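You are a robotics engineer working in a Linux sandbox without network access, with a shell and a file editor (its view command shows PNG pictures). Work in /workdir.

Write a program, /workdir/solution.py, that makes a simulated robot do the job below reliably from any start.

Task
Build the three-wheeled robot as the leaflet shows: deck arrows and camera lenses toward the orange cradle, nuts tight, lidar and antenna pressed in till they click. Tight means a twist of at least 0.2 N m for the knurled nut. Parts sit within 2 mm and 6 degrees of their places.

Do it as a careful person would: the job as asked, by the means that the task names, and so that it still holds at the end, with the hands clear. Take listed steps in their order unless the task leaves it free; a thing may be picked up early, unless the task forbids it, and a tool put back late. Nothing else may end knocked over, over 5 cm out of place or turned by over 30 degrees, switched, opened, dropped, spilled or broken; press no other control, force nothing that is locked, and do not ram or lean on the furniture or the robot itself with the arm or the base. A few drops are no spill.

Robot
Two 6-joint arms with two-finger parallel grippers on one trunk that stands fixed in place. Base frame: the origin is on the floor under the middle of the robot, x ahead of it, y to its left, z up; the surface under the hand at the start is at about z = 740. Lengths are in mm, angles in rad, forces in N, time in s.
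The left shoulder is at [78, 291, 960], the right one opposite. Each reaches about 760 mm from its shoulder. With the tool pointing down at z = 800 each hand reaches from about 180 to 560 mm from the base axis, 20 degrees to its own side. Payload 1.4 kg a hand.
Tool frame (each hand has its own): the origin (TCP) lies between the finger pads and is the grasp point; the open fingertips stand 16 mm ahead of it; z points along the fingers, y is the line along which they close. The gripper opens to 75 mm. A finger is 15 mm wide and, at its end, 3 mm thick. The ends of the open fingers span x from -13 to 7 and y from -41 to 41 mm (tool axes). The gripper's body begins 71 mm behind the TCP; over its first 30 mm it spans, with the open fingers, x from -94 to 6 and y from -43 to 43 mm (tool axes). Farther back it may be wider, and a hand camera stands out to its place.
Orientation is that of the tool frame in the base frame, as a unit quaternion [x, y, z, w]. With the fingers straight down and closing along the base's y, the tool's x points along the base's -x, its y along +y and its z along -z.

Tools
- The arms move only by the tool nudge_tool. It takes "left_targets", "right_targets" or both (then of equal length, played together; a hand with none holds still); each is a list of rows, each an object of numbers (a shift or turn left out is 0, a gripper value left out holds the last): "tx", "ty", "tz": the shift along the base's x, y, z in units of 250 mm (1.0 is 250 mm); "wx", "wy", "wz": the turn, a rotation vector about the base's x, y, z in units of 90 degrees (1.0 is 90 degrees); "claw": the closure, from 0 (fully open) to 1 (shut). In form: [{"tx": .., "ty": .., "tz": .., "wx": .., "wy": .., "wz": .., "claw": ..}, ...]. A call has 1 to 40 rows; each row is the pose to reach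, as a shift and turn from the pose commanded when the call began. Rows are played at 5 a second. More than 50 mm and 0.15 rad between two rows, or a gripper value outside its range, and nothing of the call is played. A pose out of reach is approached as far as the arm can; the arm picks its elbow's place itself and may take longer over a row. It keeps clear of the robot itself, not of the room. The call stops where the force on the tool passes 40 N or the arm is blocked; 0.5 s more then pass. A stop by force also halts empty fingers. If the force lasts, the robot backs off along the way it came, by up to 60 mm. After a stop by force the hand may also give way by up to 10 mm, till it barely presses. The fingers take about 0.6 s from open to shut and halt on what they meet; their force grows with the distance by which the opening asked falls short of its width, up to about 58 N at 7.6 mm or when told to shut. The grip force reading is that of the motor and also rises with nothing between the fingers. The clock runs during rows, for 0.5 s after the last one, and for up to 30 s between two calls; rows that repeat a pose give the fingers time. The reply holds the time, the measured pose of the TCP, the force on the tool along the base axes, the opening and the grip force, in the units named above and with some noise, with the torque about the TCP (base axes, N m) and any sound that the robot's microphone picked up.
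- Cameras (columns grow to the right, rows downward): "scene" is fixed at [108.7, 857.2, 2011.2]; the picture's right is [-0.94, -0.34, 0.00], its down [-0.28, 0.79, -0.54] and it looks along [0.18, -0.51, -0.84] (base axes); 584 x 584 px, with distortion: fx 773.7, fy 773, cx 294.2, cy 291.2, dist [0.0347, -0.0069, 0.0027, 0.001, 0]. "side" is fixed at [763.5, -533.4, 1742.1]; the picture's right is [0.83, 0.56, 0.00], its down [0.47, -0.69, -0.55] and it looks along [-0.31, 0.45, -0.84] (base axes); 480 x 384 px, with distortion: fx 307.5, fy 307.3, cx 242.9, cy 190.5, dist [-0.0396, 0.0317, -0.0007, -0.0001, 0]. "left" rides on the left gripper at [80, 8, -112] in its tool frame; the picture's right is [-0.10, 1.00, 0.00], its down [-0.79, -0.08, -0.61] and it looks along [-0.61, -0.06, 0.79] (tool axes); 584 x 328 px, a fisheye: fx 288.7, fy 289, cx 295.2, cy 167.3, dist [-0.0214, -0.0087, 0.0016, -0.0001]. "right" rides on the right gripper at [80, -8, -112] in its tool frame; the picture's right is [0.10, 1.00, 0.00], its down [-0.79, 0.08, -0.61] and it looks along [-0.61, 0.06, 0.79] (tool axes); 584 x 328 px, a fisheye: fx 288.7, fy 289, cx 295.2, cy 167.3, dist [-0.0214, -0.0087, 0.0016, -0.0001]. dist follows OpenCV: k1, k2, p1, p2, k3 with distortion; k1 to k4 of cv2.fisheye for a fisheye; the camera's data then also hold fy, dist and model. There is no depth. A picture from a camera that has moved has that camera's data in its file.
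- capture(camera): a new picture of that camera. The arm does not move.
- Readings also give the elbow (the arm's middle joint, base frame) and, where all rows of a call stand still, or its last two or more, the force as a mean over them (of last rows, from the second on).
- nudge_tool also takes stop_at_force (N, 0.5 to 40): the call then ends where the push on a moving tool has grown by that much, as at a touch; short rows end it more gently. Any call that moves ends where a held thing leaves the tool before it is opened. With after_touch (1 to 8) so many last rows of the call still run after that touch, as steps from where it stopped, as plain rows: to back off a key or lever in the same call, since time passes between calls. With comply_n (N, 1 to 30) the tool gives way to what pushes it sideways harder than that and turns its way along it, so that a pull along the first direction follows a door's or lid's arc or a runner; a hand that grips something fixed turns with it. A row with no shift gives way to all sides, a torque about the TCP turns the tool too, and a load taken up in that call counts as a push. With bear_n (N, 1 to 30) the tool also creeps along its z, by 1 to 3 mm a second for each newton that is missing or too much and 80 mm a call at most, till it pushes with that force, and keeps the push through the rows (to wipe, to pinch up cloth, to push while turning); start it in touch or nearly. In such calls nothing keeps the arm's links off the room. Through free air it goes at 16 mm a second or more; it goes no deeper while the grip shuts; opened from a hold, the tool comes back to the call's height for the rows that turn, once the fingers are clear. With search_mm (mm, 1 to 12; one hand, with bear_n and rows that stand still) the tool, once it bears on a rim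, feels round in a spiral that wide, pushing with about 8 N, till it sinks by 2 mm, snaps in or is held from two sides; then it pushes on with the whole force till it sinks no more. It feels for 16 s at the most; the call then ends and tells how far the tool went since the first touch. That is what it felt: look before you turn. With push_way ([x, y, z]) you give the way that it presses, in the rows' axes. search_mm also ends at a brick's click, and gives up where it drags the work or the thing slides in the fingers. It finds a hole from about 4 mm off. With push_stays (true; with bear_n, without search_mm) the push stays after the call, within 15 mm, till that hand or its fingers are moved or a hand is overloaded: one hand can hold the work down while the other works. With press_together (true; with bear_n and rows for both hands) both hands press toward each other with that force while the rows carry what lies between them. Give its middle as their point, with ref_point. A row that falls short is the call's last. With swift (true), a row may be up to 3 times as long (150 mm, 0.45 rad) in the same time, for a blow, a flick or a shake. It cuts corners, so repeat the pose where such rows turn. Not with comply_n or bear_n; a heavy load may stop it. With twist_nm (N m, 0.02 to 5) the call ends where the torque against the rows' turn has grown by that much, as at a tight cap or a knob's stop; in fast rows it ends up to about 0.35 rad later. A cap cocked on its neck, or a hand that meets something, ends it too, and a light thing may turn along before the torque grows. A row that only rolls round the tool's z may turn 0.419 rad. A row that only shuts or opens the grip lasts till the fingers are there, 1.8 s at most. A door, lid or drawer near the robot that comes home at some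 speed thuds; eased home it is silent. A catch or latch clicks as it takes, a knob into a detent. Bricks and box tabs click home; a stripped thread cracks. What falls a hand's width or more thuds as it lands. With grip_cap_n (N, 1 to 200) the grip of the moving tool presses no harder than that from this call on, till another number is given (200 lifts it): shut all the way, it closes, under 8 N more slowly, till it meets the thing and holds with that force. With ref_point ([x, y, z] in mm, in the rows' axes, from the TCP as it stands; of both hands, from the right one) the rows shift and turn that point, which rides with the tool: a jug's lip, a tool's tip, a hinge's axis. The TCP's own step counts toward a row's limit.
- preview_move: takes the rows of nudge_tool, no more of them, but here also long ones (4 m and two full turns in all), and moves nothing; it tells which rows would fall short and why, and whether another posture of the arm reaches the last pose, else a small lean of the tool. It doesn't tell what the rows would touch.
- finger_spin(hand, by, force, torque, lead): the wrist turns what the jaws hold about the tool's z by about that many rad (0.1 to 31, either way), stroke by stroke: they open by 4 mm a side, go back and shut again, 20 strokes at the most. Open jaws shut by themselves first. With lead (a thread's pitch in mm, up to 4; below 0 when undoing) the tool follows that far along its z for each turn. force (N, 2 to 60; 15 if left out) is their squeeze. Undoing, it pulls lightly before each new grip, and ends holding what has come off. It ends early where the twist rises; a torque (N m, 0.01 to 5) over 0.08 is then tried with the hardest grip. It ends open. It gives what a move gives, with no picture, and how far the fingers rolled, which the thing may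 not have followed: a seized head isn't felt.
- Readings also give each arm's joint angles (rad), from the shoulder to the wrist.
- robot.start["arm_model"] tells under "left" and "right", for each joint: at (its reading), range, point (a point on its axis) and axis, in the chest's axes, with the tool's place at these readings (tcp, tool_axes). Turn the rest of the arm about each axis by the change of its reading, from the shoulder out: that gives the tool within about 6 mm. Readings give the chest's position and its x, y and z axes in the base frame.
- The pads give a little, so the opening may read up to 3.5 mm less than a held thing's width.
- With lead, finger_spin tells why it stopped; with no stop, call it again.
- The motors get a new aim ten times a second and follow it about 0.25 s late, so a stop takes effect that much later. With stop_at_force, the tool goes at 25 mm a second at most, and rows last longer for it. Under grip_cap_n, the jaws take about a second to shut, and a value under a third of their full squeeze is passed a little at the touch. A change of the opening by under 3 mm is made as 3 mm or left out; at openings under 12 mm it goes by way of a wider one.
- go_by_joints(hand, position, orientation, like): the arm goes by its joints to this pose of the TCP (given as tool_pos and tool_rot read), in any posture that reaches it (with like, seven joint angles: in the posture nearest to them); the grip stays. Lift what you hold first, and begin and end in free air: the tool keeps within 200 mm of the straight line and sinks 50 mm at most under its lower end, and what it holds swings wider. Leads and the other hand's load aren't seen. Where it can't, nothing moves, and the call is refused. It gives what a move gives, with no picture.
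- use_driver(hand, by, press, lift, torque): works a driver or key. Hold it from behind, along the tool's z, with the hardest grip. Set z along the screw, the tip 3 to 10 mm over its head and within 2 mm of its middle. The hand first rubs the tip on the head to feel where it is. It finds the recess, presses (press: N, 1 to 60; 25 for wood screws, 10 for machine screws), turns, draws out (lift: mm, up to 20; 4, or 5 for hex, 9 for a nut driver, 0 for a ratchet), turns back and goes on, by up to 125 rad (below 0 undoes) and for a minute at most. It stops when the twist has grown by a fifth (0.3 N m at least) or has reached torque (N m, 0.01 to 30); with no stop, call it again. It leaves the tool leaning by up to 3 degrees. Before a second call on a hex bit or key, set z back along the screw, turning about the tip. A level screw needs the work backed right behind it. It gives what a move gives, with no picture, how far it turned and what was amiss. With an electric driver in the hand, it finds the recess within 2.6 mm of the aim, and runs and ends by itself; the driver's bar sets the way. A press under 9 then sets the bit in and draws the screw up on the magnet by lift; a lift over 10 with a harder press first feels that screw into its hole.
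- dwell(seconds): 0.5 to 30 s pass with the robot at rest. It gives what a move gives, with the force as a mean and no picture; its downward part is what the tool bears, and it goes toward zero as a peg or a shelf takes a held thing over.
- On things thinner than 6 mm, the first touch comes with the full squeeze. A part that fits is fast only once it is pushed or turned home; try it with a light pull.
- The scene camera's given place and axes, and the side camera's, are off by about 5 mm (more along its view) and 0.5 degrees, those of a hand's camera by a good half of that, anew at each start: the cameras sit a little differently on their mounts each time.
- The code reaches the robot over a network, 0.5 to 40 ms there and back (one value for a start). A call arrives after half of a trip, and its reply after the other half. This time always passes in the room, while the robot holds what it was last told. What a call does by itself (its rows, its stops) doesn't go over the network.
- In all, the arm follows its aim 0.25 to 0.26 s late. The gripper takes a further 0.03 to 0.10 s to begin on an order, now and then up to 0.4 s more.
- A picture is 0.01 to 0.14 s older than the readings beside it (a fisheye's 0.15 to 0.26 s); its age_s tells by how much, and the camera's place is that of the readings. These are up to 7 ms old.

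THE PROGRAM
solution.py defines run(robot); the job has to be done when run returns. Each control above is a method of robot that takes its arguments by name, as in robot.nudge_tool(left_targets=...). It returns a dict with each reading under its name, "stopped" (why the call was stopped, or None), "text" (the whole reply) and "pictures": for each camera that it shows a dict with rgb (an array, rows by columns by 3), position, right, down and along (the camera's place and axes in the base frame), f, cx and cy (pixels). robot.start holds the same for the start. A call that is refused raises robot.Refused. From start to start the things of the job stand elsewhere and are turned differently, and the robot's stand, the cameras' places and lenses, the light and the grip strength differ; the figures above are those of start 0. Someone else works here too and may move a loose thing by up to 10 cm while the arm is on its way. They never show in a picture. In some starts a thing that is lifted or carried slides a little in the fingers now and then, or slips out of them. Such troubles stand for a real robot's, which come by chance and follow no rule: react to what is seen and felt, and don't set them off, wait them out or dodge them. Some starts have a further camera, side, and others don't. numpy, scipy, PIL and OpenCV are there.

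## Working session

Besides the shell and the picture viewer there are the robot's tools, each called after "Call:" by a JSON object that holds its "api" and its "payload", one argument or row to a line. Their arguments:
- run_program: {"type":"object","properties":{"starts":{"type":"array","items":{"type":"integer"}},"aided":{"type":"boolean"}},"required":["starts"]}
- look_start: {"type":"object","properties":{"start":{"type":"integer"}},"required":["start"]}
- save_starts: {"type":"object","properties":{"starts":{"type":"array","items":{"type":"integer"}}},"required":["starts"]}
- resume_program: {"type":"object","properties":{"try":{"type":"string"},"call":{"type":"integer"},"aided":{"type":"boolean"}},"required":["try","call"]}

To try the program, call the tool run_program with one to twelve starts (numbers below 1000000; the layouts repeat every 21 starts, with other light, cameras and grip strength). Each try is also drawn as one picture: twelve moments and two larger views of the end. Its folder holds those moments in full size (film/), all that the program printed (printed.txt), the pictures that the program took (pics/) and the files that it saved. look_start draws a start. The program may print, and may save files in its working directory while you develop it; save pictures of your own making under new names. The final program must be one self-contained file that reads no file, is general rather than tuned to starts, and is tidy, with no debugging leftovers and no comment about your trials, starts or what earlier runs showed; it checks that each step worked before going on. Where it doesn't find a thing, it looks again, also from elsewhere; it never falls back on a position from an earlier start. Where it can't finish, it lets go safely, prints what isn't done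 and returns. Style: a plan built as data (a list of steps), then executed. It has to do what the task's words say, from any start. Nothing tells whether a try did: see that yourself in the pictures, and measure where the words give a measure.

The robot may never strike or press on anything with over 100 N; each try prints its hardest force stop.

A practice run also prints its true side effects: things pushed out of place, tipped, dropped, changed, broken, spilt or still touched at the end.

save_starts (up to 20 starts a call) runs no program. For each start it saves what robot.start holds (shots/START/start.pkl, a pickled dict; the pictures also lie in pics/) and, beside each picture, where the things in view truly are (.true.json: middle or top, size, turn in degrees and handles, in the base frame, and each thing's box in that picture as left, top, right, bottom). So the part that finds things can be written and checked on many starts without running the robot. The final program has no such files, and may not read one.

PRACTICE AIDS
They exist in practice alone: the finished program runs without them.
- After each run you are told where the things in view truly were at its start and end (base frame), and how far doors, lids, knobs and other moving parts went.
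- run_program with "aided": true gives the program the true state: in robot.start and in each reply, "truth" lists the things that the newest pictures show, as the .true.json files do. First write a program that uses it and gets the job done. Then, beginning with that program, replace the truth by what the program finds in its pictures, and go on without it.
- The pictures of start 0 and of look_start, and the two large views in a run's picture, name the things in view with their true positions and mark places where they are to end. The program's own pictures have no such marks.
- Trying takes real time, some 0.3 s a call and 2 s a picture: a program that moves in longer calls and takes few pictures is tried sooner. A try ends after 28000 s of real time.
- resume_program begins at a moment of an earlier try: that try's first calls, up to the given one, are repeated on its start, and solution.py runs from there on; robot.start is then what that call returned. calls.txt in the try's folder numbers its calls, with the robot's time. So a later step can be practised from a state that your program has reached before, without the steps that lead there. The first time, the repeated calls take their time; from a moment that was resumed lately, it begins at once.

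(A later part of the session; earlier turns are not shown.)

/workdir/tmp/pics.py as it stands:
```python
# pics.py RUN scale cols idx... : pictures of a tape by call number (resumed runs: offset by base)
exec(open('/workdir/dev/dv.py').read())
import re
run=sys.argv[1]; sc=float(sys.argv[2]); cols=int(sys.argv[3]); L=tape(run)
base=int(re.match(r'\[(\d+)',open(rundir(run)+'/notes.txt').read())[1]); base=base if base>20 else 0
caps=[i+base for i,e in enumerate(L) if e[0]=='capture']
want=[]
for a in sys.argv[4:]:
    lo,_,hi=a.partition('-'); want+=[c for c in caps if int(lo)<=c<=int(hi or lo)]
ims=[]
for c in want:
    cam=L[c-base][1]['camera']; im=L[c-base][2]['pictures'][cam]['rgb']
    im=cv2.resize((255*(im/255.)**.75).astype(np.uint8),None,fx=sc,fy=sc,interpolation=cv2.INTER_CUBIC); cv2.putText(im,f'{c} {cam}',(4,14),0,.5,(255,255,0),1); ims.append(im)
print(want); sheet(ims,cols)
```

View /workdir/tmp/a.png

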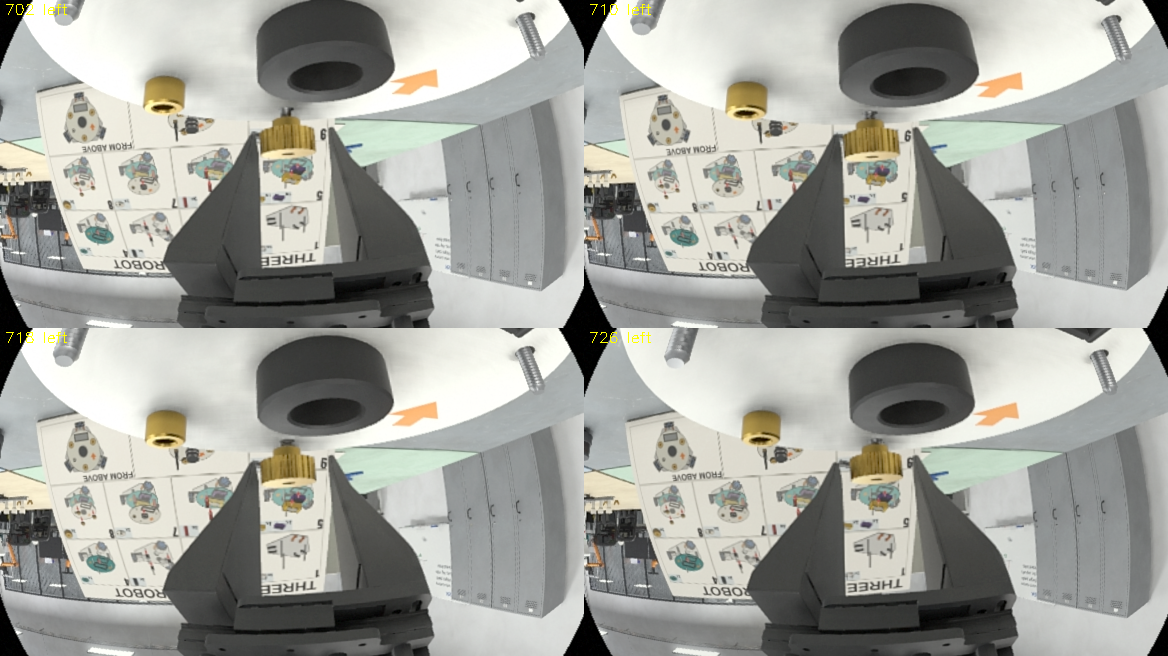

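```bash
cd /workdir; sed -n '/2747s\] TROUBLE/,$p' runs/042_start253/notes.txt | cut -c1-210 | head -80
```

```text
[985 2747s] TROUBLE the left arm was stopped: stopped in row 6 (left hand): the held thing left the tool; the commanded pose is now the measured one 
[989 2751s] stroke right 75.00 lowest 3.00 lean 45.00 [ 0.  -0.  11.5] ((35.00 52.00 61.00 30.00 -28.00 -30.00) (48.00 56.00 53.00 38.00 31.00 38.00))
[992 2755s]    fit right upper 0.82 226 (3.09 12911.40) moved [-1.12 -0.89 -1.59 -0.23  0.31 -0.09] sd [1.96 1.97 1.27 0.23 0.26 2.01]
[992 2755s]    fit right nut 0.71 55 (4.77 1758.65) moved [ 0.35 -0.29  0.03  0.    0.02 -0.21] sd [0.74 0.74 0.25 0.21 0.21 1.43]
[995 2757s]    fit right upper 0.77 320 (2.94 28682.17) moved [-1.22 -1.1  -0.71 -0.21  0.16 -0.1 ] sd [0.88 0.83 0.97 0.18 0.2  0.28]
[995 2757s]    fit right nut 0.65 64 (4.49 1886.69) moved [-0.02 -0.14  0.01 -0.    0.02 -0.04] sd [0.33 0.3  0.2  0.2  0.2  1.41]
[1000 2762s] pick miss [14.52 -1.08  1.95  1.3   1.63  0.87] above 16.63 opening 42.20
[1003 2765s] TROUBLE the fingers do not get down beside the nut 
[1006 2769s] stroke right 75.00 lowest 3.01 lean 45.00 [ 0.  -0.  11.5] ((35.00 52.00 61.00 30.00 -28.00 -30.00) (48.00 56.00 53.00 38.00 31.00 38.00))
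[1009 2773s]    fit right upper 0.82 220 (3.12 13089.16) moved [-0.6  -1.26 -1.28 -0.24  0.24 -0.  ] sd [1.96 1.98 1.26 0.23 0.26 2.02]
[1009 2773s]    fit right nut 0.71 53 (4.77 1772.64) moved [ 0.23 -0.15  0.04  0.01  0.01 -0.08] sd [0.73 0.74 0.24 0.2  0.2  1.4 ]
[1012 2775s]    fit right chassis 0.77 12 (1.97 169.51) moved [-1.24 -1.3  -1.1  -0.17  0.21 -0.02] sd [1.29 1.19 0.99 0.19 0.21 0.28]
[1012 2775s]    fit right upper 0.77 320 (2.92 28553.00) moved [-0.58  0.11  0.32 -0.02 -0.04  0.02] sd [0.55 0.23 0.28 0.12 0.13 0.28]
[1012 2775s]    fit right nut 0.65 63 (4.43 1822.05) moved [-0.06 -0.13 -0.06 -0.01  0.01 -0.02] sd [0.32 0.27 0.18 0.19 0.19 1.37]
[1017 2780s] pick miss [ 4.03  0.56 -3.32  1.17  0.61  0.54] above 16.61 opening 42.20
[1020 2782s] TROUBLE the fingers do not get down beside the nut 
[1023 2786s] stroke right 75.00 lowest 0.18 lean 45.00 [ 3.75 -0.   11.75] ((35.00 53.00 60.00 30.00 -27.00 -30.00) (47.00 56.00 52.00 38.00 31.00 38.00))
[1026 2790s]    fit right upper 0.83 215 (3.14 13191.62) moved [-0.44 -0.73 -1.18 -0.2   0.23 -0.05] sd [1.96 1.97 1.25 0.22 0.26 2.02]
[1026 2790s]    fit right nut 0.69 56 (4.78 1794.16) moved [ 0.14  0.01  0.09  0.03  0.01 -0.24] sd [0.72 0.73 0.23 0.2  0.19 1.36]
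[1029 2792s]    fit right chassis 0.73 13 (1.92 177.27) moved [-1.1  -1.13 -0.95 -0.15  0.18 -0.01] sd [1.3  1.18 0.99 0.19 0.22 0.28]
[1029 2792s]    fit right upper 0.78 320 (2.92 29350.65) moved [-0.48  0.07  0.26 -0.03 -0.04  0.03] sd [0.54 0.22 0.29 0.12 0.13 0.27]
[1029 2792s]    fit right nut 0.65 66 (4.43 1858.74) moved [-0.08 -0.08 -0.03 -0.01  0.01  0.03] sd [0.31 0.26 0.17 0.18 0.18 1.33]
[1034 2797s] pick miss [11.14  2.99  3.41  0.99  1.33  0.41] above 16.02 opening 42.20
[1037 2799s] TROUBLE the fingers do not get down beside the nut 
[1037 2799s] Traceback (most recent call last):
  File "solution.py", line 2672, in run
    hands.place(todo[0])
    ~~~~~~~~~~~^^^^^^^^^
  File "solution.py", line 2644, in place
    raise Trouble(f"the {KINDS[step.kind].name} could not be fitted")
<run_path>.Trouble: the nut could not be fitted
```

```bash
cd /workdir; cat src/h_eyes.py; cat src/g_space.py
```

```text
# ---------------------------------------------------------------- looking

KIT = {"lower": 1, "upper": 1, "battery": 1, "computer": 1, "drive": 3, "long": 3, "nut": 3,
       "lidar": 1, "stereo": 1, "antenna": 1, "short": 3}
DECKS, SPACERS = ("lower", "upper"), ("short", "long")
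SWEEP = [(-120, 170), (-130, 440), (70, 470), (230, 420), (190, 150)]


class Eyes:
    """Takes the cameras where they are needed, and keeps the list of bodies true to what they show."""

    def __init__(self, rig):
        self.rig, self.sight, self.album, self.chassis, self.faced, self.hints = rig, rig.sight, [], None, [], {}

    def parts(self, kind):
        return [body for body in self.sight.bodies if body.kind == kind]

    def missing(self):
        return [kind for kind, count in KIT.items() for _ in range(count - len(self.parts(kind)))]

    def keep(self, count):
        """Drops all but the last pictures."""
        while len(self.album) > count:
            self.sight.forget(self.album.pop(0))

    def shoot(self, camera):
        """A new picture, by which the camera's place is corrected from what is built so far.

        If that fits badly, arm and work may stand further from their places than was thought.
        """
        sight, picture = self.sight, self.rig.capture(camera)
        self.album.append(picture)
        self.keep(30)
        built = [body for body in sight.bodies if body is self.chassis or body.seated and body.kind in DECKS]
        prior, trials, areas = sight.belief, [], np.array([sight.presence(picture, body)[1] for body in built])
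        for doubt in (0, 0.3, 0.8) if camera in HANDS and areas.sum() > 2500 else (0,):
            sight.belief = prior.copy()
            if doubt:
                sight.doubt(camera, doubt ** 2)
                self.jostle(4 * doubt, 4 * doubt)
            shares = [max(sight.fit(picture, body) or 0, 0.44) for body in built]
            trials.append((shares @ areas / (areas.sum() + 1) - 0.1 * doubt ** 0.25, sight.belief))
            if doubt: note("  doubt", camera, doubt, shares, areas, [trial[0] for trial in trials])  #dbg
            if trials[-1][0] > 0.53:
                break
        sight.belief = max(trials, key=lambda trial: trial[0])[1]
        return picture

    def jostle(self, distance, degrees):
        """Allows for what is built having shifted and turned in the jig, in which it has some play."""
        built = [self.chassis, *(body for body in self.sight.bodies if body.seated)]
        self.sight.nudge(built, np.zeros(3), spread(distance, distance, 0.02, 0.02, 0.02, degrees))

    def look(self, arm, target, near, far, slope, space=None, **wishes):
        travel(arm, (space or Space(arm)).viewpoint(np.array(target, float), near, far, slope, **wishes))
        return self.shoot(arm.hand)

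    def nearest_arm(self, point):
        return min(self.rig.arms.values(), key=lambda arm: norm(arm_base(arm.hand) - point) + 1000 * bool(arm.load))

    def spot_chassis(self, pictures):
        """Takes the best of several tries at fitting the chassis to these two pictures, if it fits both."""
        sight, found, trials = self.sight, [], []
        spots = shift(*np.mgrid[250:700:10, -300:300:10].reshape(2, -1), BENCH) @ STATION
        for order in (pictures, pictures[::-1]):
            search = Search(sight, order[:1])
            likeliest = spots[np.argsort(-search.merit("station", spots, 400)[0])[:300]]
            found += [(frame, order) for frame in search.distinct("station", likeliest, 80, 1, 2)]
        prior, chassis = sight.belief.copy(), sight.add("station", sight.station, np.eye(6))
        for frame, order in 2 * found:
            sight.belief = prior.copy()
            sight.belief.put(chassis, frame, spread(35, 35, 0.01, 0.01, 0.01, 8))
            shares = [sight.fit(picture, chassis) or 0 for picture in order]
            trials.append((sum(shares) * all(shares), sight.belief))
        share, sight.belief = max([(0, prior), *trials], key=lambda trial: trial[0])
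        if share:
            self.chassis = chassis
        else:
            sight.forget(chassis)

    def calibrate(self):
        """Finds the chassis, and learns from it how the arms and cameras truly stand."""
        sight = self.sight
        for heading in (1.05, 1.25, 0.85, 1.1):
            pictures = []
            for arm in self.rig.arms.values():
                travel(arm, PARKED[arm.hand] + (SIDE[arm.hand] * heading, 0, 0, 0, 0, 0))
                pictures.append(self.shoot(arm.hand))
            for picture in pictures:
                for finger in sight.fingers[picture.camera][:2]:
                    sight.fit(picture, finger)
            self.spot_chassis(pictures)
            if self.chassis:
                break
        else:
            raise Trouble("the chassis is not to be seen")
        sight.station = sight.where(self.chassis) @ STATION
        for arm in self.rig.arms.values():
            for roll, slope in ((-70, 60), (0, 75), (70, 45)):
                picture = self.look(arm, carry(sight.where(self.chassis), (0, 0, 40)), 270, 340, slope, roll=radians(roll))
                for finger in sight.fingers[arm.hand][:2]:
                    sight.fit(picture, finger)
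        sight.station = sight.where(self.chassis) @ STATION
        self.chassis.kind, self.chassis.shape = "chassis", SHAPES["chassis"]
        for kind, frame in (("jig", sight.where(self.chassis)), ("racks", sight.station)):
            sight.tie(sight.add(kind, frame, np.eye(6)), self.chassis, frame, spread(0.3, 0.3, 0.1, 0.01, 0.01, 0.05))
        Search(sight, self.album).find("leaflet")

    def sweep(self):
        """Pictures of the whole bench."""
        for arm in self.rig.arms.values():
            for x, y in SWEEP:
                target = carry(self.sight.station, (x, -SIDE[arm.hand] * y, 0)) + self.sight.random.normal(size=3) * (20, 20, 0)
                with suppress(Trouble):
                    self.look(arm, target, 300, 460, 60)
            travel(arm, PARKED[arm.hand])
        for camera in self.rig.fixed_cameras:
            self.shoot(camera)

    def search(self):
        """Looks in the pictures at hand for whatever is not known; tells whether all is known then."""
        search = Search(self.sight, self.album, self.hints)
        for kind in ["leaflet"] * (not self.parts("leaflet")) + self.missing():
            body = search.find(kind)
            note("found", kind, body and self.sight.where(body)[:3, 3])  #dbg
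        return not self.missing()

    def survey(self):
        for _ in range(2):
            self.sweep()
            if self.search():
                break
        self.rig.floor = BENCH
        self.keep(0)

    def check(self, picture, *wanted):
        """Fits the loose parts that are near in the picture, and looks for those that are gone; tells whether none was."""
        sight, gone = self.sight, []
        for body in sorted(sight.bodies, key=lambda body: -body.shape.radius):
            if body.kind in KIT and not body.seated and not body.hand:
                gain, area = sight.presence(picture, body)
                if body in wanted or area > 300:
                    if gain < -0.8 or sight.fit(picture, body, 0.4) == 0 and (gain < 0.3 or body in wanted):
                        gone.append(body)
            elif body in wanted:
                sight.fit(picture, body, 0.4)
        if gone:
            self.relocate(gone)
        return not gone

    def relocate(self, bodies):
        """Looks for these parts anew: first round where they were, then all over the bench."""
        places = [self.sight.where(body)[:3, 3] for body in bodies]
        note("relocate", [body.kind for body in bodies], places)  #dbg
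        for body in bodies:
            self.sight.forget(body)
        self.keep(1)
        self.rig.floor = BENCH + 60
        for place in places[:3]:
            ways = []
            for slope in (70, 45):
                picture = self.look(self.nearest_arm(place), (*place[:2], BENCH + 20), 300, 420, slope, unlike=ways)
                ways.append(self.sight.where(picture)[:3, 2])
        if self.search():
            self.rig.floor = BENCH
        else:
            self.survey()

    def face(self, body):
        """Tells the stereo camera's front from its back by the lighter strip under its lenses."""
        sight, evidence, ways = self.sight, 0, []
        patches = np.array([[(11.45, y, z) for y in np.linspace(-half, half, 9) for z in heights]
                            for half, heights in ((25, (3.5, 5.5, 7.5)), (12, (15, 18, 21)))])
        for _ in range(4):
            frame = sight.where(body)
            picture = self.look(self.nearest_arm(frame[:3, 3]), carry(frame, body.shape.middle), 200, 340, 40,
                                unlike=[frame[:3, 1]] * 3 + ways)
            if not self.check(picture, body):
                return
            camera = inverse(sight.where(body)) @ sight.where(picture)
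            side = np.sign(camera[0, 3])
            points = carry(inverse(camera), patches * (side, 1, 1))
            pixels, depth = picture.pixels(points), norm(points, axis=2)
            seen = picture.shows(pixels) & (sight.cast(picture, unit(points).reshape(-1, 3))[0].reshape(depth.shape) > depth - 2)
            if seen.mean(1).min() > 0.4:
                strip, panel = (np.median(row[mask]) for row, mask in zip(sample(picture.tones, pixels)[..., 0], seen))
                evidence += side * np.clip(np.log(strip / panel) / 0.2 - 1, -1, 1) * abs(unit(camera[:3, 3])[0])
                note("face", side, np.log(strip / panel), evidence, camera[:3, 3])  #dbg
            if abs(evidence) > 0.45:
                break
            ways = [sight.where(picture)[:3, 2]]
        if evidence < 0:
            sight.belief.values[body] = sight.belief.values[body] @ HALF_TURNS[1]
        self.faced.append(body)
# ---------------------------------------------------------------- room to move

FAR = 45.0
PARKED = {hand: np.array([-0.45 * SIDE[hand], -0.15, 1.75, 1.2, 0, 0]) for hand in HANDS}


class Space:
    """What one arm must keep clear of: the bench, the bodies that it does not hold, and further balls."""

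    def __init__(self, arm, skip=(), balls=np.zeros((0, 4))):
        self.arm, self.balls, self.things = arm, balls, []
        for body in arm.sight.bodies:
            if body.hand != arm.hand and body not in skip:
                frame = arm.sight.where(body)
                corners = carry(frame, body.shape.corners)
                self.things.append((body.shape, inverse(frame), corners.min(0) - FAR, corners.max(0) + FAR))

    @classmethod
    def beside(cls, arm, postures=None, skip=()):
        """The space that the other arm leaves, where it is and where it is going to be."""
        other = arm.rig.other(arm)
        balls = other.balls(np.array([other.joints, *([] if postures is None else postures)]), loaded=False)
        coarse = np.concatenate([balls[:, :-11:9], balls[:, -11:]], 1)
        return cls(arm, skip, coarse.reshape(-1, 4) + (0, 0, 0, 14 if postures is None else 32))

    def gaps(self, balls, floor=None):
        """How far each ball is from everything, up to FAR."""
        flat = balls.reshape(-1, 4).astype(np.float32)
        middles, radii = flat[:, :3], flat[:, 3]
        gaps = np.minimum(middles[:, 2] - radii - (floor or self.arm.rig.floor), FAR)
        lows, highs = (middles - radii[:, None]).T.copy(), (middles + radii[:, None]).T.copy()
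        lowest, highest = lows.min(1), highs.max(1)

        def within(low, high):
            if (lowest > high).any() or (highest < low).any():
                return []
            return np.flatnonzero(((highs > low[:, None]) & (lows < high[:, None])).all(0))

        for shape, back, low, high in self.things:
            near = within(low, high)
            if len(near):
                gaps[near] = np.minimum(gaps[near], shape.distance(carry(back, middles[near])) - radii[near])
        if len(self.balls):
            reach = self.balls[:, 3:] + FAR
            near = within((self.balls[:, :3] - reach).min(0), (self.balls[:, :3] + reach).max(0))
            if len(near):
                apart = (cdist(middles[near], self.balls[:, :3]) - self.balls[:, 3]).min(1)
                gaps[near] = np.minimum(gaps[near], apart - radii[near])
        return gaps.reshape(balls.shape[:-1])

    def clearance(self, postures, opening=None, loaded=True):
        """The least gap at each posture. The robot guards its trunk by the aims that it is given, so these keep off it too."""
        arm = self.arm
        gaps = self.gaps(arm.balls(postures, opening, loaded)).min(-1)
        aimed = tool_at(arm.hand, postures + arm.reading - arm.joints)
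        near = aimed[:, 0, 3] < 350
        if near.any():
            balls = placed(aimed[near], hand_balls(arm.hand, arm.opening if opening is None else opening)[::-3])
            trunk = SHAPES["trunk"].distance(balls[..., :3].reshape(-1, 3)).reshape(len(balls), -1) - balls[..., 3]
            gaps[near] = np.minimum(gaps[near], trunk.min(1) - 12)
        return gaps

    def route(self, goal, opening=None, wanted=22):
        """Joint angles from here to the goal, straight or by way of higher postures."""
        arm, random = self.arm, self.arm.sight.random
        start = arm.joints
        ends = self.clearance(np.array([start, goal]), opening)

        def raised(joints, height):
            higher = arm.joints_for(shift(z=height) @ arm.tool_at(joints))
            return higher if np.isfinite(arm.strain(higher)) else joints - (0, height / 450, 0, 0, 0, 0)

        def drawn_in(joints, share):
            return joints + share * (np.r_[joints[0], PARKED[arm.hand][1:4], joints[4:]] - joints)

        ways = [[], *([raised(start, a), raised(goal, b)] for a, b in
                      ((50, 50), (100, 50), (50, 100), (100, 100), (160, 100), (100, 160), (160, 160), (220, 220)))]
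        ways += [[raised(start, height), drawn_in(start, share), drawn_in(goal, share), raised(goal, height)]
                 for share in (0.6, 1) for height in (50, 120)]
        ways += [[start + (aside, -0.1, 0, 0, 0, 0), drawn_in(start, 0.7) + (aside, 0, 0, 0, 0, 0), raised(goal, 100)] for aside in (-0.25, 0.25)]
        ways += [[raised(start, random.uniform(0, 120)), drawn_in((start + goal) / 2, random.random()) + random.normal(0, 0.3, 6),
                  raised(goal, random.uniform(0, 120))] for _ in range(25)]
        best, best_lack = None, np.inf
        for way in ways:
            if way and not np.isfinite(arm.strain(np.array(way))[1:-1]).all():
                continue
            corners = np.array([start, *way, goal])
            counts = (abs(np.diff(corners, axis=0)) @ (550, 550, 400, 250, 170, 110) / 25).astype(int) + 1
            path = np.vstack([np.linspace(a, b, n + 1)[1:] for a, b, n in zip(corners, corners[1:], counts)])
            places = arm.tool_at(np.vstack([start, path]))[:, :3, 3]
            run = np.cumsum(norm(np.diff(places, axis=0), axis=1))
            needed = np.minimum(wanted, np.minimum(ends[0] + 0.25 * run, ends[1] + 0.25 * (run[-1] - run)) - 2)
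            lack = (needed - self.clearance(path, opening)).max()
            if lack < best_lack:
                best, best_lack = corners[1:], lack
            if lack <= 0:
                break
        if best_lack > 0.45 * wanted:
            raise Trouble(f"the {arm.hand} arm finds no way")
        return best

    def viewpoint(self, target, near, far, slope, unlike=(), roll=None, wanted=24):
        """A posture whose camera sees the target from about this slope, and from another side than these directions."""
        arm, count = self.arm, 4000
        low, high = np.array([(-25, -25, -45, -100, 19, -16), (25, 62, 45, 100, 29, 16)])
        heading, tilt, side, rolled, up, across = radians(arm.sight.random.uniform(low, high, (count, 6))).T
        heading += np.arctan2(*(target - arm_base(arm.hand))[1::-1])
        tools = turn("z", heading) @ turn("y", np.pi - tilt) @ turn("x", side) @ turn("z", rolled)
        ways = (tools @ turn("y", -up) @ turn("x", across))[:, :3, 2]
        distance = arm.sight.random.uniform(near, far, count)
        tools[:, :3, 3] = target - ways * distance[:, None] - tools[:, :3, :3] @ (80, -8 * SIDE[arm.hand], -112)
        postures = arm.joints_for(tools)
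        cost = (arm.strain(postures) + distance / 120 + 0.2 * norm(postures - arm.joints, axis=1)
                + ((np.arcsin(-ways[:, 2]) - radians(slope)) / 0.35) ** 2)
        cost += sum(3 * (ways @ other) ** 2 for other in unlike) + (0 if roll is None else 4 * (postures[:, 5] - roll) ** 2)
        order, best, least = np.argsort(cost)[:np.isfinite(cost).sum()], None, np.inf
        for first in range(0, min(len(order), 1200), 60):
            chunk = order[first:first + 60]
            if cost[chunk[0]] > least:
                break
            lines = target - ways[chunk, None] * np.linspace(45, distance[chunk], 14).T[..., None]
            hidden = self.gaps(np.concatenate([lines, np.full(lines.shape[:2] + (1,), 6)], -1), BENCH).min(1) < 0
            total = np.where(self.clearance(postures[chunk]) > wanted, cost[chunk] + 4 * hidden, np.inf)
            if total.min() < least:
                best, least = chunk[total.argmin()], total.min()
        if best is None:
            raise Trouble(f"the {arm.hand} hand finds no place to look from")
        return postures[best]


def park(arm):
    arm.reset()
    if abs(arm.joints - PARKED[arm.hand]).max() > 0.1:
        arm.follow(Space.beside(arm).route(PARKED[arm.hand]))


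def travel(arm, goal, opening=None):
    """Takes the arm to this posture; the other one makes way if need be."""
    if not np.isfinite(goal).all():
        raise Trouble(f"the {arm.hand} arm does not reach that far")
    arm.reset()
    other, path, widest = arm.rig.other(arm), None, max(arm.opening, opening or 0)
    if Space.beside(other, goal[None]).clearance(other.joints[None])[0] > 20:
        with suppress(Trouble):
            path = Space.beside(arm).route(goal, widest)
    if path is None:
        park(other)
        path = Space.beside(arm).route(goal, widest)
    arm.follow(path, opening=opening)
```

```bash
cd /workdir; cat tmp/n1.py; python tmp/n1.py 042_253 995 1003; python tmp/pics.py 042_253 1 2 992 995 1012 1029
```

```text
exec(open('/workdir/dev/dv.py').read()); ECHO=False
run=sys.argv[1]; a,b=int(sys.argv[2]),int(sys.argv[3]); L=tape(run)
def q6(r,h):
    q=np.array(r[h+'_joint angles']); s=SIDE[h]; return np.degrees([s*q[0],q[1],q[3],q[4],s*(q[5]-np.pi/2),s*q[6]])
for i in range(a,b+1):
    n,kw,r,_=L[i]
    if n=='nudge_tool':
        h='left' if 'left_targets' in kw else 'right'
        rows=kw[h+'_targets']
        print(i,h,len(rows),{k:v for k,v in kw.items() if 'targets' not in k},'q',q6(r,h).round(1),'pos',np.round(r[h+'_tool_pos'],1),'F',r[h+'_force'],'M',r[h+'_ft_torque'],r[h+'_gripper_width'],r['stopped'], 'j7', r[h+'_joint angles'][2])
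    else: print(i,n,kw)
995 capture {'camera': 'right'}
996 right 5 {} q [40.1 45.9 64.1 29.2 -4.9 -8.8] pos [502.3  81.7 905.9] F [-6.3, -5.3, -1.1] M [0.05, -0.05, 0.07] 42.1 None j7 0.0
997 right 4 {} q [40.1 45.7 64.5 29.3 -4.9 -8.6] pos [500.9  80.6 905. ] F [0.5, 0.5, 1.3] M [0.05, 0.01, 0.08] 42.1 None j7 0.0
998 right 5 {} q [40.  45.8 64.4 29.3 -5.  -8.6] pos [500.9  80.7 904.8] F [-0.6, 0.4, 1.1] M [-0.02, -0.03, 0.02] 42.1 None j7 0.0
999 right 5 {} q [40.  45.8 64.5 29.3 -5.  -8.6] pos [500.8  80.6 904.6] F [0.1, 0.1, 1.1] M [0.04, -0.03, 0.08] 42.1 None j7 0.0
1000 right 12 {} q [40.1 45.3 70.9 21.4 -4.4 -8.5] pos [503.1  80.7 885. ] F [4.8, 3.4, -0.1] M [-0.06, 0.04, 0.09] 42.1 None j7 0.0
1001 right 4 {} q [40.  45.3 70.8 22.7 -4.6 -8.5] pos [499.5  77.6 882.4] F [2.1, 1.7, -1.5] M [0.04, -0.09, 0.05] 42.1 None j7 0.0
1002 right 4 {} q [40.  45.3 70.8 22.3 -4.5 -8.5] pos [501.2  78.6 883.4] F [3.0, 1.1, -0.1] M [-0.02, 0.03, 0.0] 42.1 None j7 0.0
1003 right 4 {} q [40.  45.2 70.8 21.5 -4.4 -8.5] pos [503.2  80.6 885.3] F [3.2, 3.5, -0.3] M [-0.05, 0.04, 0.06] 42.1 None j7 0.0
[992, 995, 1012, 1029]
```

```bash
cd /workdir; cat tmp/n2.py; python tmp/n2.py 042_253 993 1003
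```

```text
import sys
SRC='/workdir/tmp/src_041'
exec(open('/workdir/dev/dv.py').read().replace("'/workdir/src/*.py'","SRC+'/*.py'")); ECHO=False
run,cp,a,stop,k=sys.argv[1],*map(int,sys.argv[2:6])
L=tape(run); R=Replay(L,cp,stop); eyes=state(run,cp); eyes.rig.robot=R; H=Hands(eyes); S=eyes.sight
orig=Arm.play
def play(self,rows,openings,**o):
    a0=self.aim
    try: orig(self,rows,openings,**o)
    finally:
      if R.i>=a:
        print(R.i,self.hand,o,'from',np.degrees(a0).round(1))
        if o:
            for r in rows: print('    ',np.degrees(r).round(1),tool_at(self.hand,r)[:3,3].round(1))
        print('  aim',np.degrees(self.aim).round(1),'read',np.degrees(self.reading).round(1),'twist aim-read',(twist_between(tool_at(self.hand,self.reading),tool_at(self.hand,self.aim))*np.repeat([1,57.3],3)).round(1))
        print('  ',[l for l in L[R.i][2]['text'].split('\n') if not l.startswith(('left_','right_','chest'))])
Arm.play=play
try: H.place(PLAN[k])
except Replay.End: pass
print('\n'.join(n for n in _NOTES if 'fit' not in n)[-600:])Traceback (most recent call last):
  File "/workdir/tmp/n2.py", line 4, in <module>
    run,cp,a,stop,k=sys.argv[1],*map(int,sys.argv[2:6])
    ^^^^^^^^^^^^^^^
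ValueError: not enough values to unpack (expected 5, got 3)
```

View /workdir/tmp/a.png

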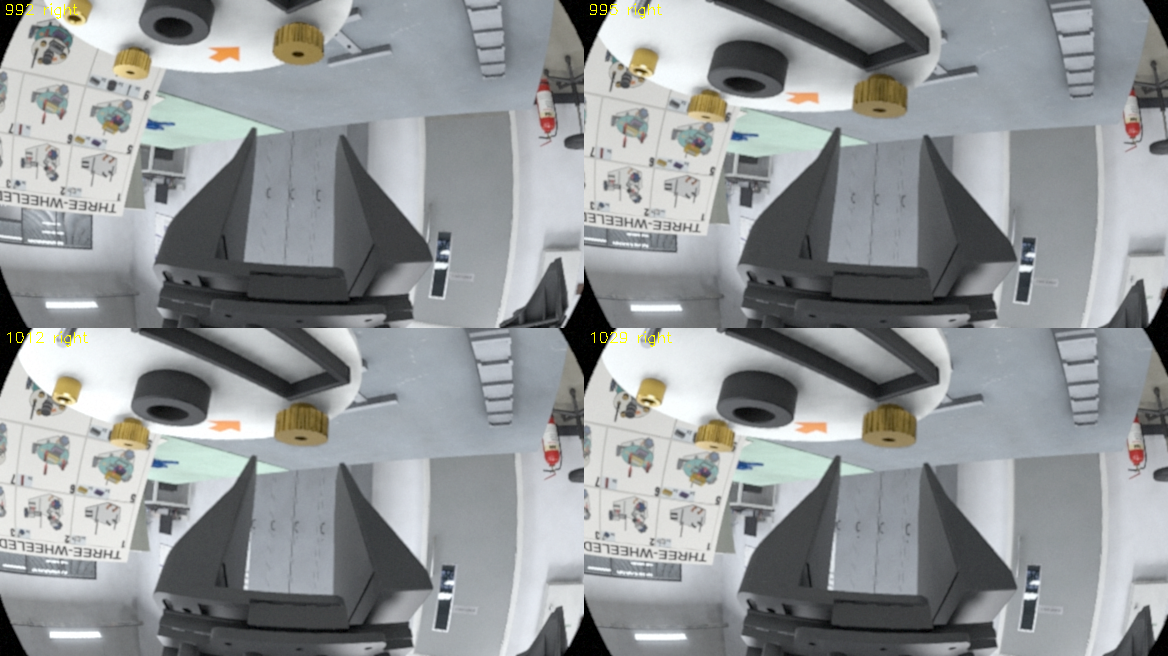

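```bash
cd /workdir; ls runs/042_start253/*.bin | tr '\n' ' ' | sed 's/runs.042_start253.//g'; sed -i 's/src_041/src_042/' tmp/n2.py; cp=$(ls runs/042_start253/state_*.bin | sed 's/.*state_//;s/.bin//' | sort -n | tail -1); echo $cp; timeout 560 python tmp/n2.py 042_253 $cp 993 1004 14 2>&1 | cut -c1-220 | tail -40
```

```text
state_153.bin state_190.bin state_234.bin state_278.bin state_321.bin state_382.bin state_428.bin state_476.bin state_515.bin state_558.bin state_596.bin state_60.bin state_652.bin state_836.bin state_94.bin 836
993 right {} from [40.7 44.  65.4 28.2 -4.2 -8.8]
  aim [40.7 45.3 72.2 22.9 -2.  -6.7] read [40.1 45.4 68.7 24.4 -4.9 -8.8] twist aim-read [ -7.   -7.1 -17.6  -1.8   0.9  -2.9]
   ['t: 1588.7', "right joints allow a turn about the tool's z of: [2.269, -1.92]"]
996 right {} from [40.7 45.3 72.2 22.9 -2.  -6.7]
  aim [40.7 45.3 66.3 29.3 -2.4 -6.9] read [40.1 45.9 64.1 29.2 -4.9 -8.8] twist aim-read [-7.3 -5.5 -8.7 -1.7  0.9 -2.5]
   ['t: 1591.5', "right joints allow a turn about the tool's z of: [2.269, -1.92]"]
997 right {} from [40.7 45.3 66.3 29.3 -2.4 -6.9]
  aim [40.7 45.3 67.6 29.3 -2.5 -6.9] read [40.1 45.7 64.5 29.3 -4.9 -8.6] twist aim-read [-10.4  -7.9 -15.8  -2.4   1.6  -2.2]
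   ['t: 1592.8', "right joints allow a turn about the tool's z of: [2.269, -1.92]"]
998 right {} from [40.7 45.3 67.6 29.3 -2.5 -6.9]
  aim [40.7 45.3 67.8 29.3 -2.5 -6.8] read [40.  45.8 64.4 29.3 -5.  -8.6] twist aim-read [-11.4  -8.5 -17.   -2.5   1.7  -2.3]
   ['t: 1594.4', "right joints allow a turn about the tool's z of: [2.269, -1.92]"]
999 right {} from [40.7 45.3 67.8 29.3 -2.5 -6.8]
  aim [40.7 45.3 67.7 29.2 -2.7 -6.8] read [40.  45.8 64.5 29.3 -5.  -8.6] twist aim-read [-11.1  -7.7 -16.1  -2.3   1.7  -2.2]
   ['t: 1595.9', "right joints allow a turn about the tool's z of: [2.269, -1.92]"]
1000 right {} from [40.7 45.3 67.7 29.2 -2.7 -6.8]
  aim [40.7 42.7 74.4 19.8 -1.9 -6.6] read [40.1 45.3 70.8 21.4 -4.4 -8.5] twist aim-read [-6.2 -4.2  5.3 -0.1 -0.8 -2.5]
   ['t: 1598.9', "right joints allow a turn about the tool's z of: [2.269, -1.92]"]
1001 right {} from [40.7 42.7 74.4 19.8 -1.9 -6.6]
  aim [40.7 42.7 73.4 23.1 -2.6 -6.7] read [40.  45.3 70.8 22.7 -4.6 -8.5] twist aim-read [-9.7 -4.4  7.3 -0.6  0.2 -1.9]
   ['t: 1600.2', "right joints allow a turn about the tool's z of: [2.269, -1.92]"]
1002 right {} from [40.7 42.7 73.4 23.1 -2.6 -6.7]
  aim [40.7 42.7 73.4 20.9 -2.  -6.7] read [40.  45.3 70.8 22.3 -4.5 -8.5] twist aim-read [-3.8 -1.4 11.3  0.4 -1.4 -2.3]
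   ['t: 1601.6', "right joints allow a turn about the tool's z of: [2.269, -1.92]"]
1003 right {} from [40.7 42.7 73.4 20.9 -2.  -6.7]
  aim [40.7 42.7 73.3 20.9 -2.  -6.7] read [40.  45.2 70.8 21.5 -4.4 -8.5] twist aim-read [-5.4 -2.9 10.  -0.1 -0.9 -2.3]
   ['t: 1603.0', "right joints allow a turn about the tool's z of: [2.269, -1.92]"]
Trying again: the fingers do not get down beside the nut.
1004 right {} from [40.7 42.7 73.3 20.9 -2.  -6.7]
  aim [40.7 42.7 73.3 20.9 -2.  -6.7] read [40.  45.3 70.8 21.5 -4.4 -8.5] twist aim-read [-5.5 -3.1 10.1 -0.1 -0.9 -2.3]
   ['t: 1604.1', "right joints allow a turn about the tool's z of: [2.269, -1.92]"]
1004 right {} from [40.7 42.7 73.3 20.9 -2.  -6.7]
  aim [39.3 41.3 62.4 31.5 -2.  -6.8] read [40.  45.3 70.8 21.5 -4.4 -8.5] twist aim-read [ 8.9 -9.6 72.4  1.  -2.1 -3.6]
   ['t: 1604.1', "right joints allow a turn about the tool's z of: [2.269, -1.92]"]
1.46  1.49 -0.76 -1.61] off [ 1.03 -0.74  0.53]
[0 15s] TEXT (stopped in row 6 (left hand): the held thing left the tool; the commanded pose is now the measured one)
[0 15s] TROUBLE the left arm was stopped: stopped in row 6 (left hand): the held thing left the tool; the commanded pose is now the measured one 
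[0 16s] stroke right 75.00 lowest 3.00 lean 45.00 [ 0.  -0.  11.5] ((35.00 52.00 61.00 30.00 -28.00 -30.00) (48.00 56.00 53.00 38.00 31.00 38.00))
[0 16s] pick miss [14.52 -1.08  1.95  1.3   1.63  0.87] above 16.63 opening 42.20
[0 16s] TROUBLE the fingers do not get down beside the nut 
```

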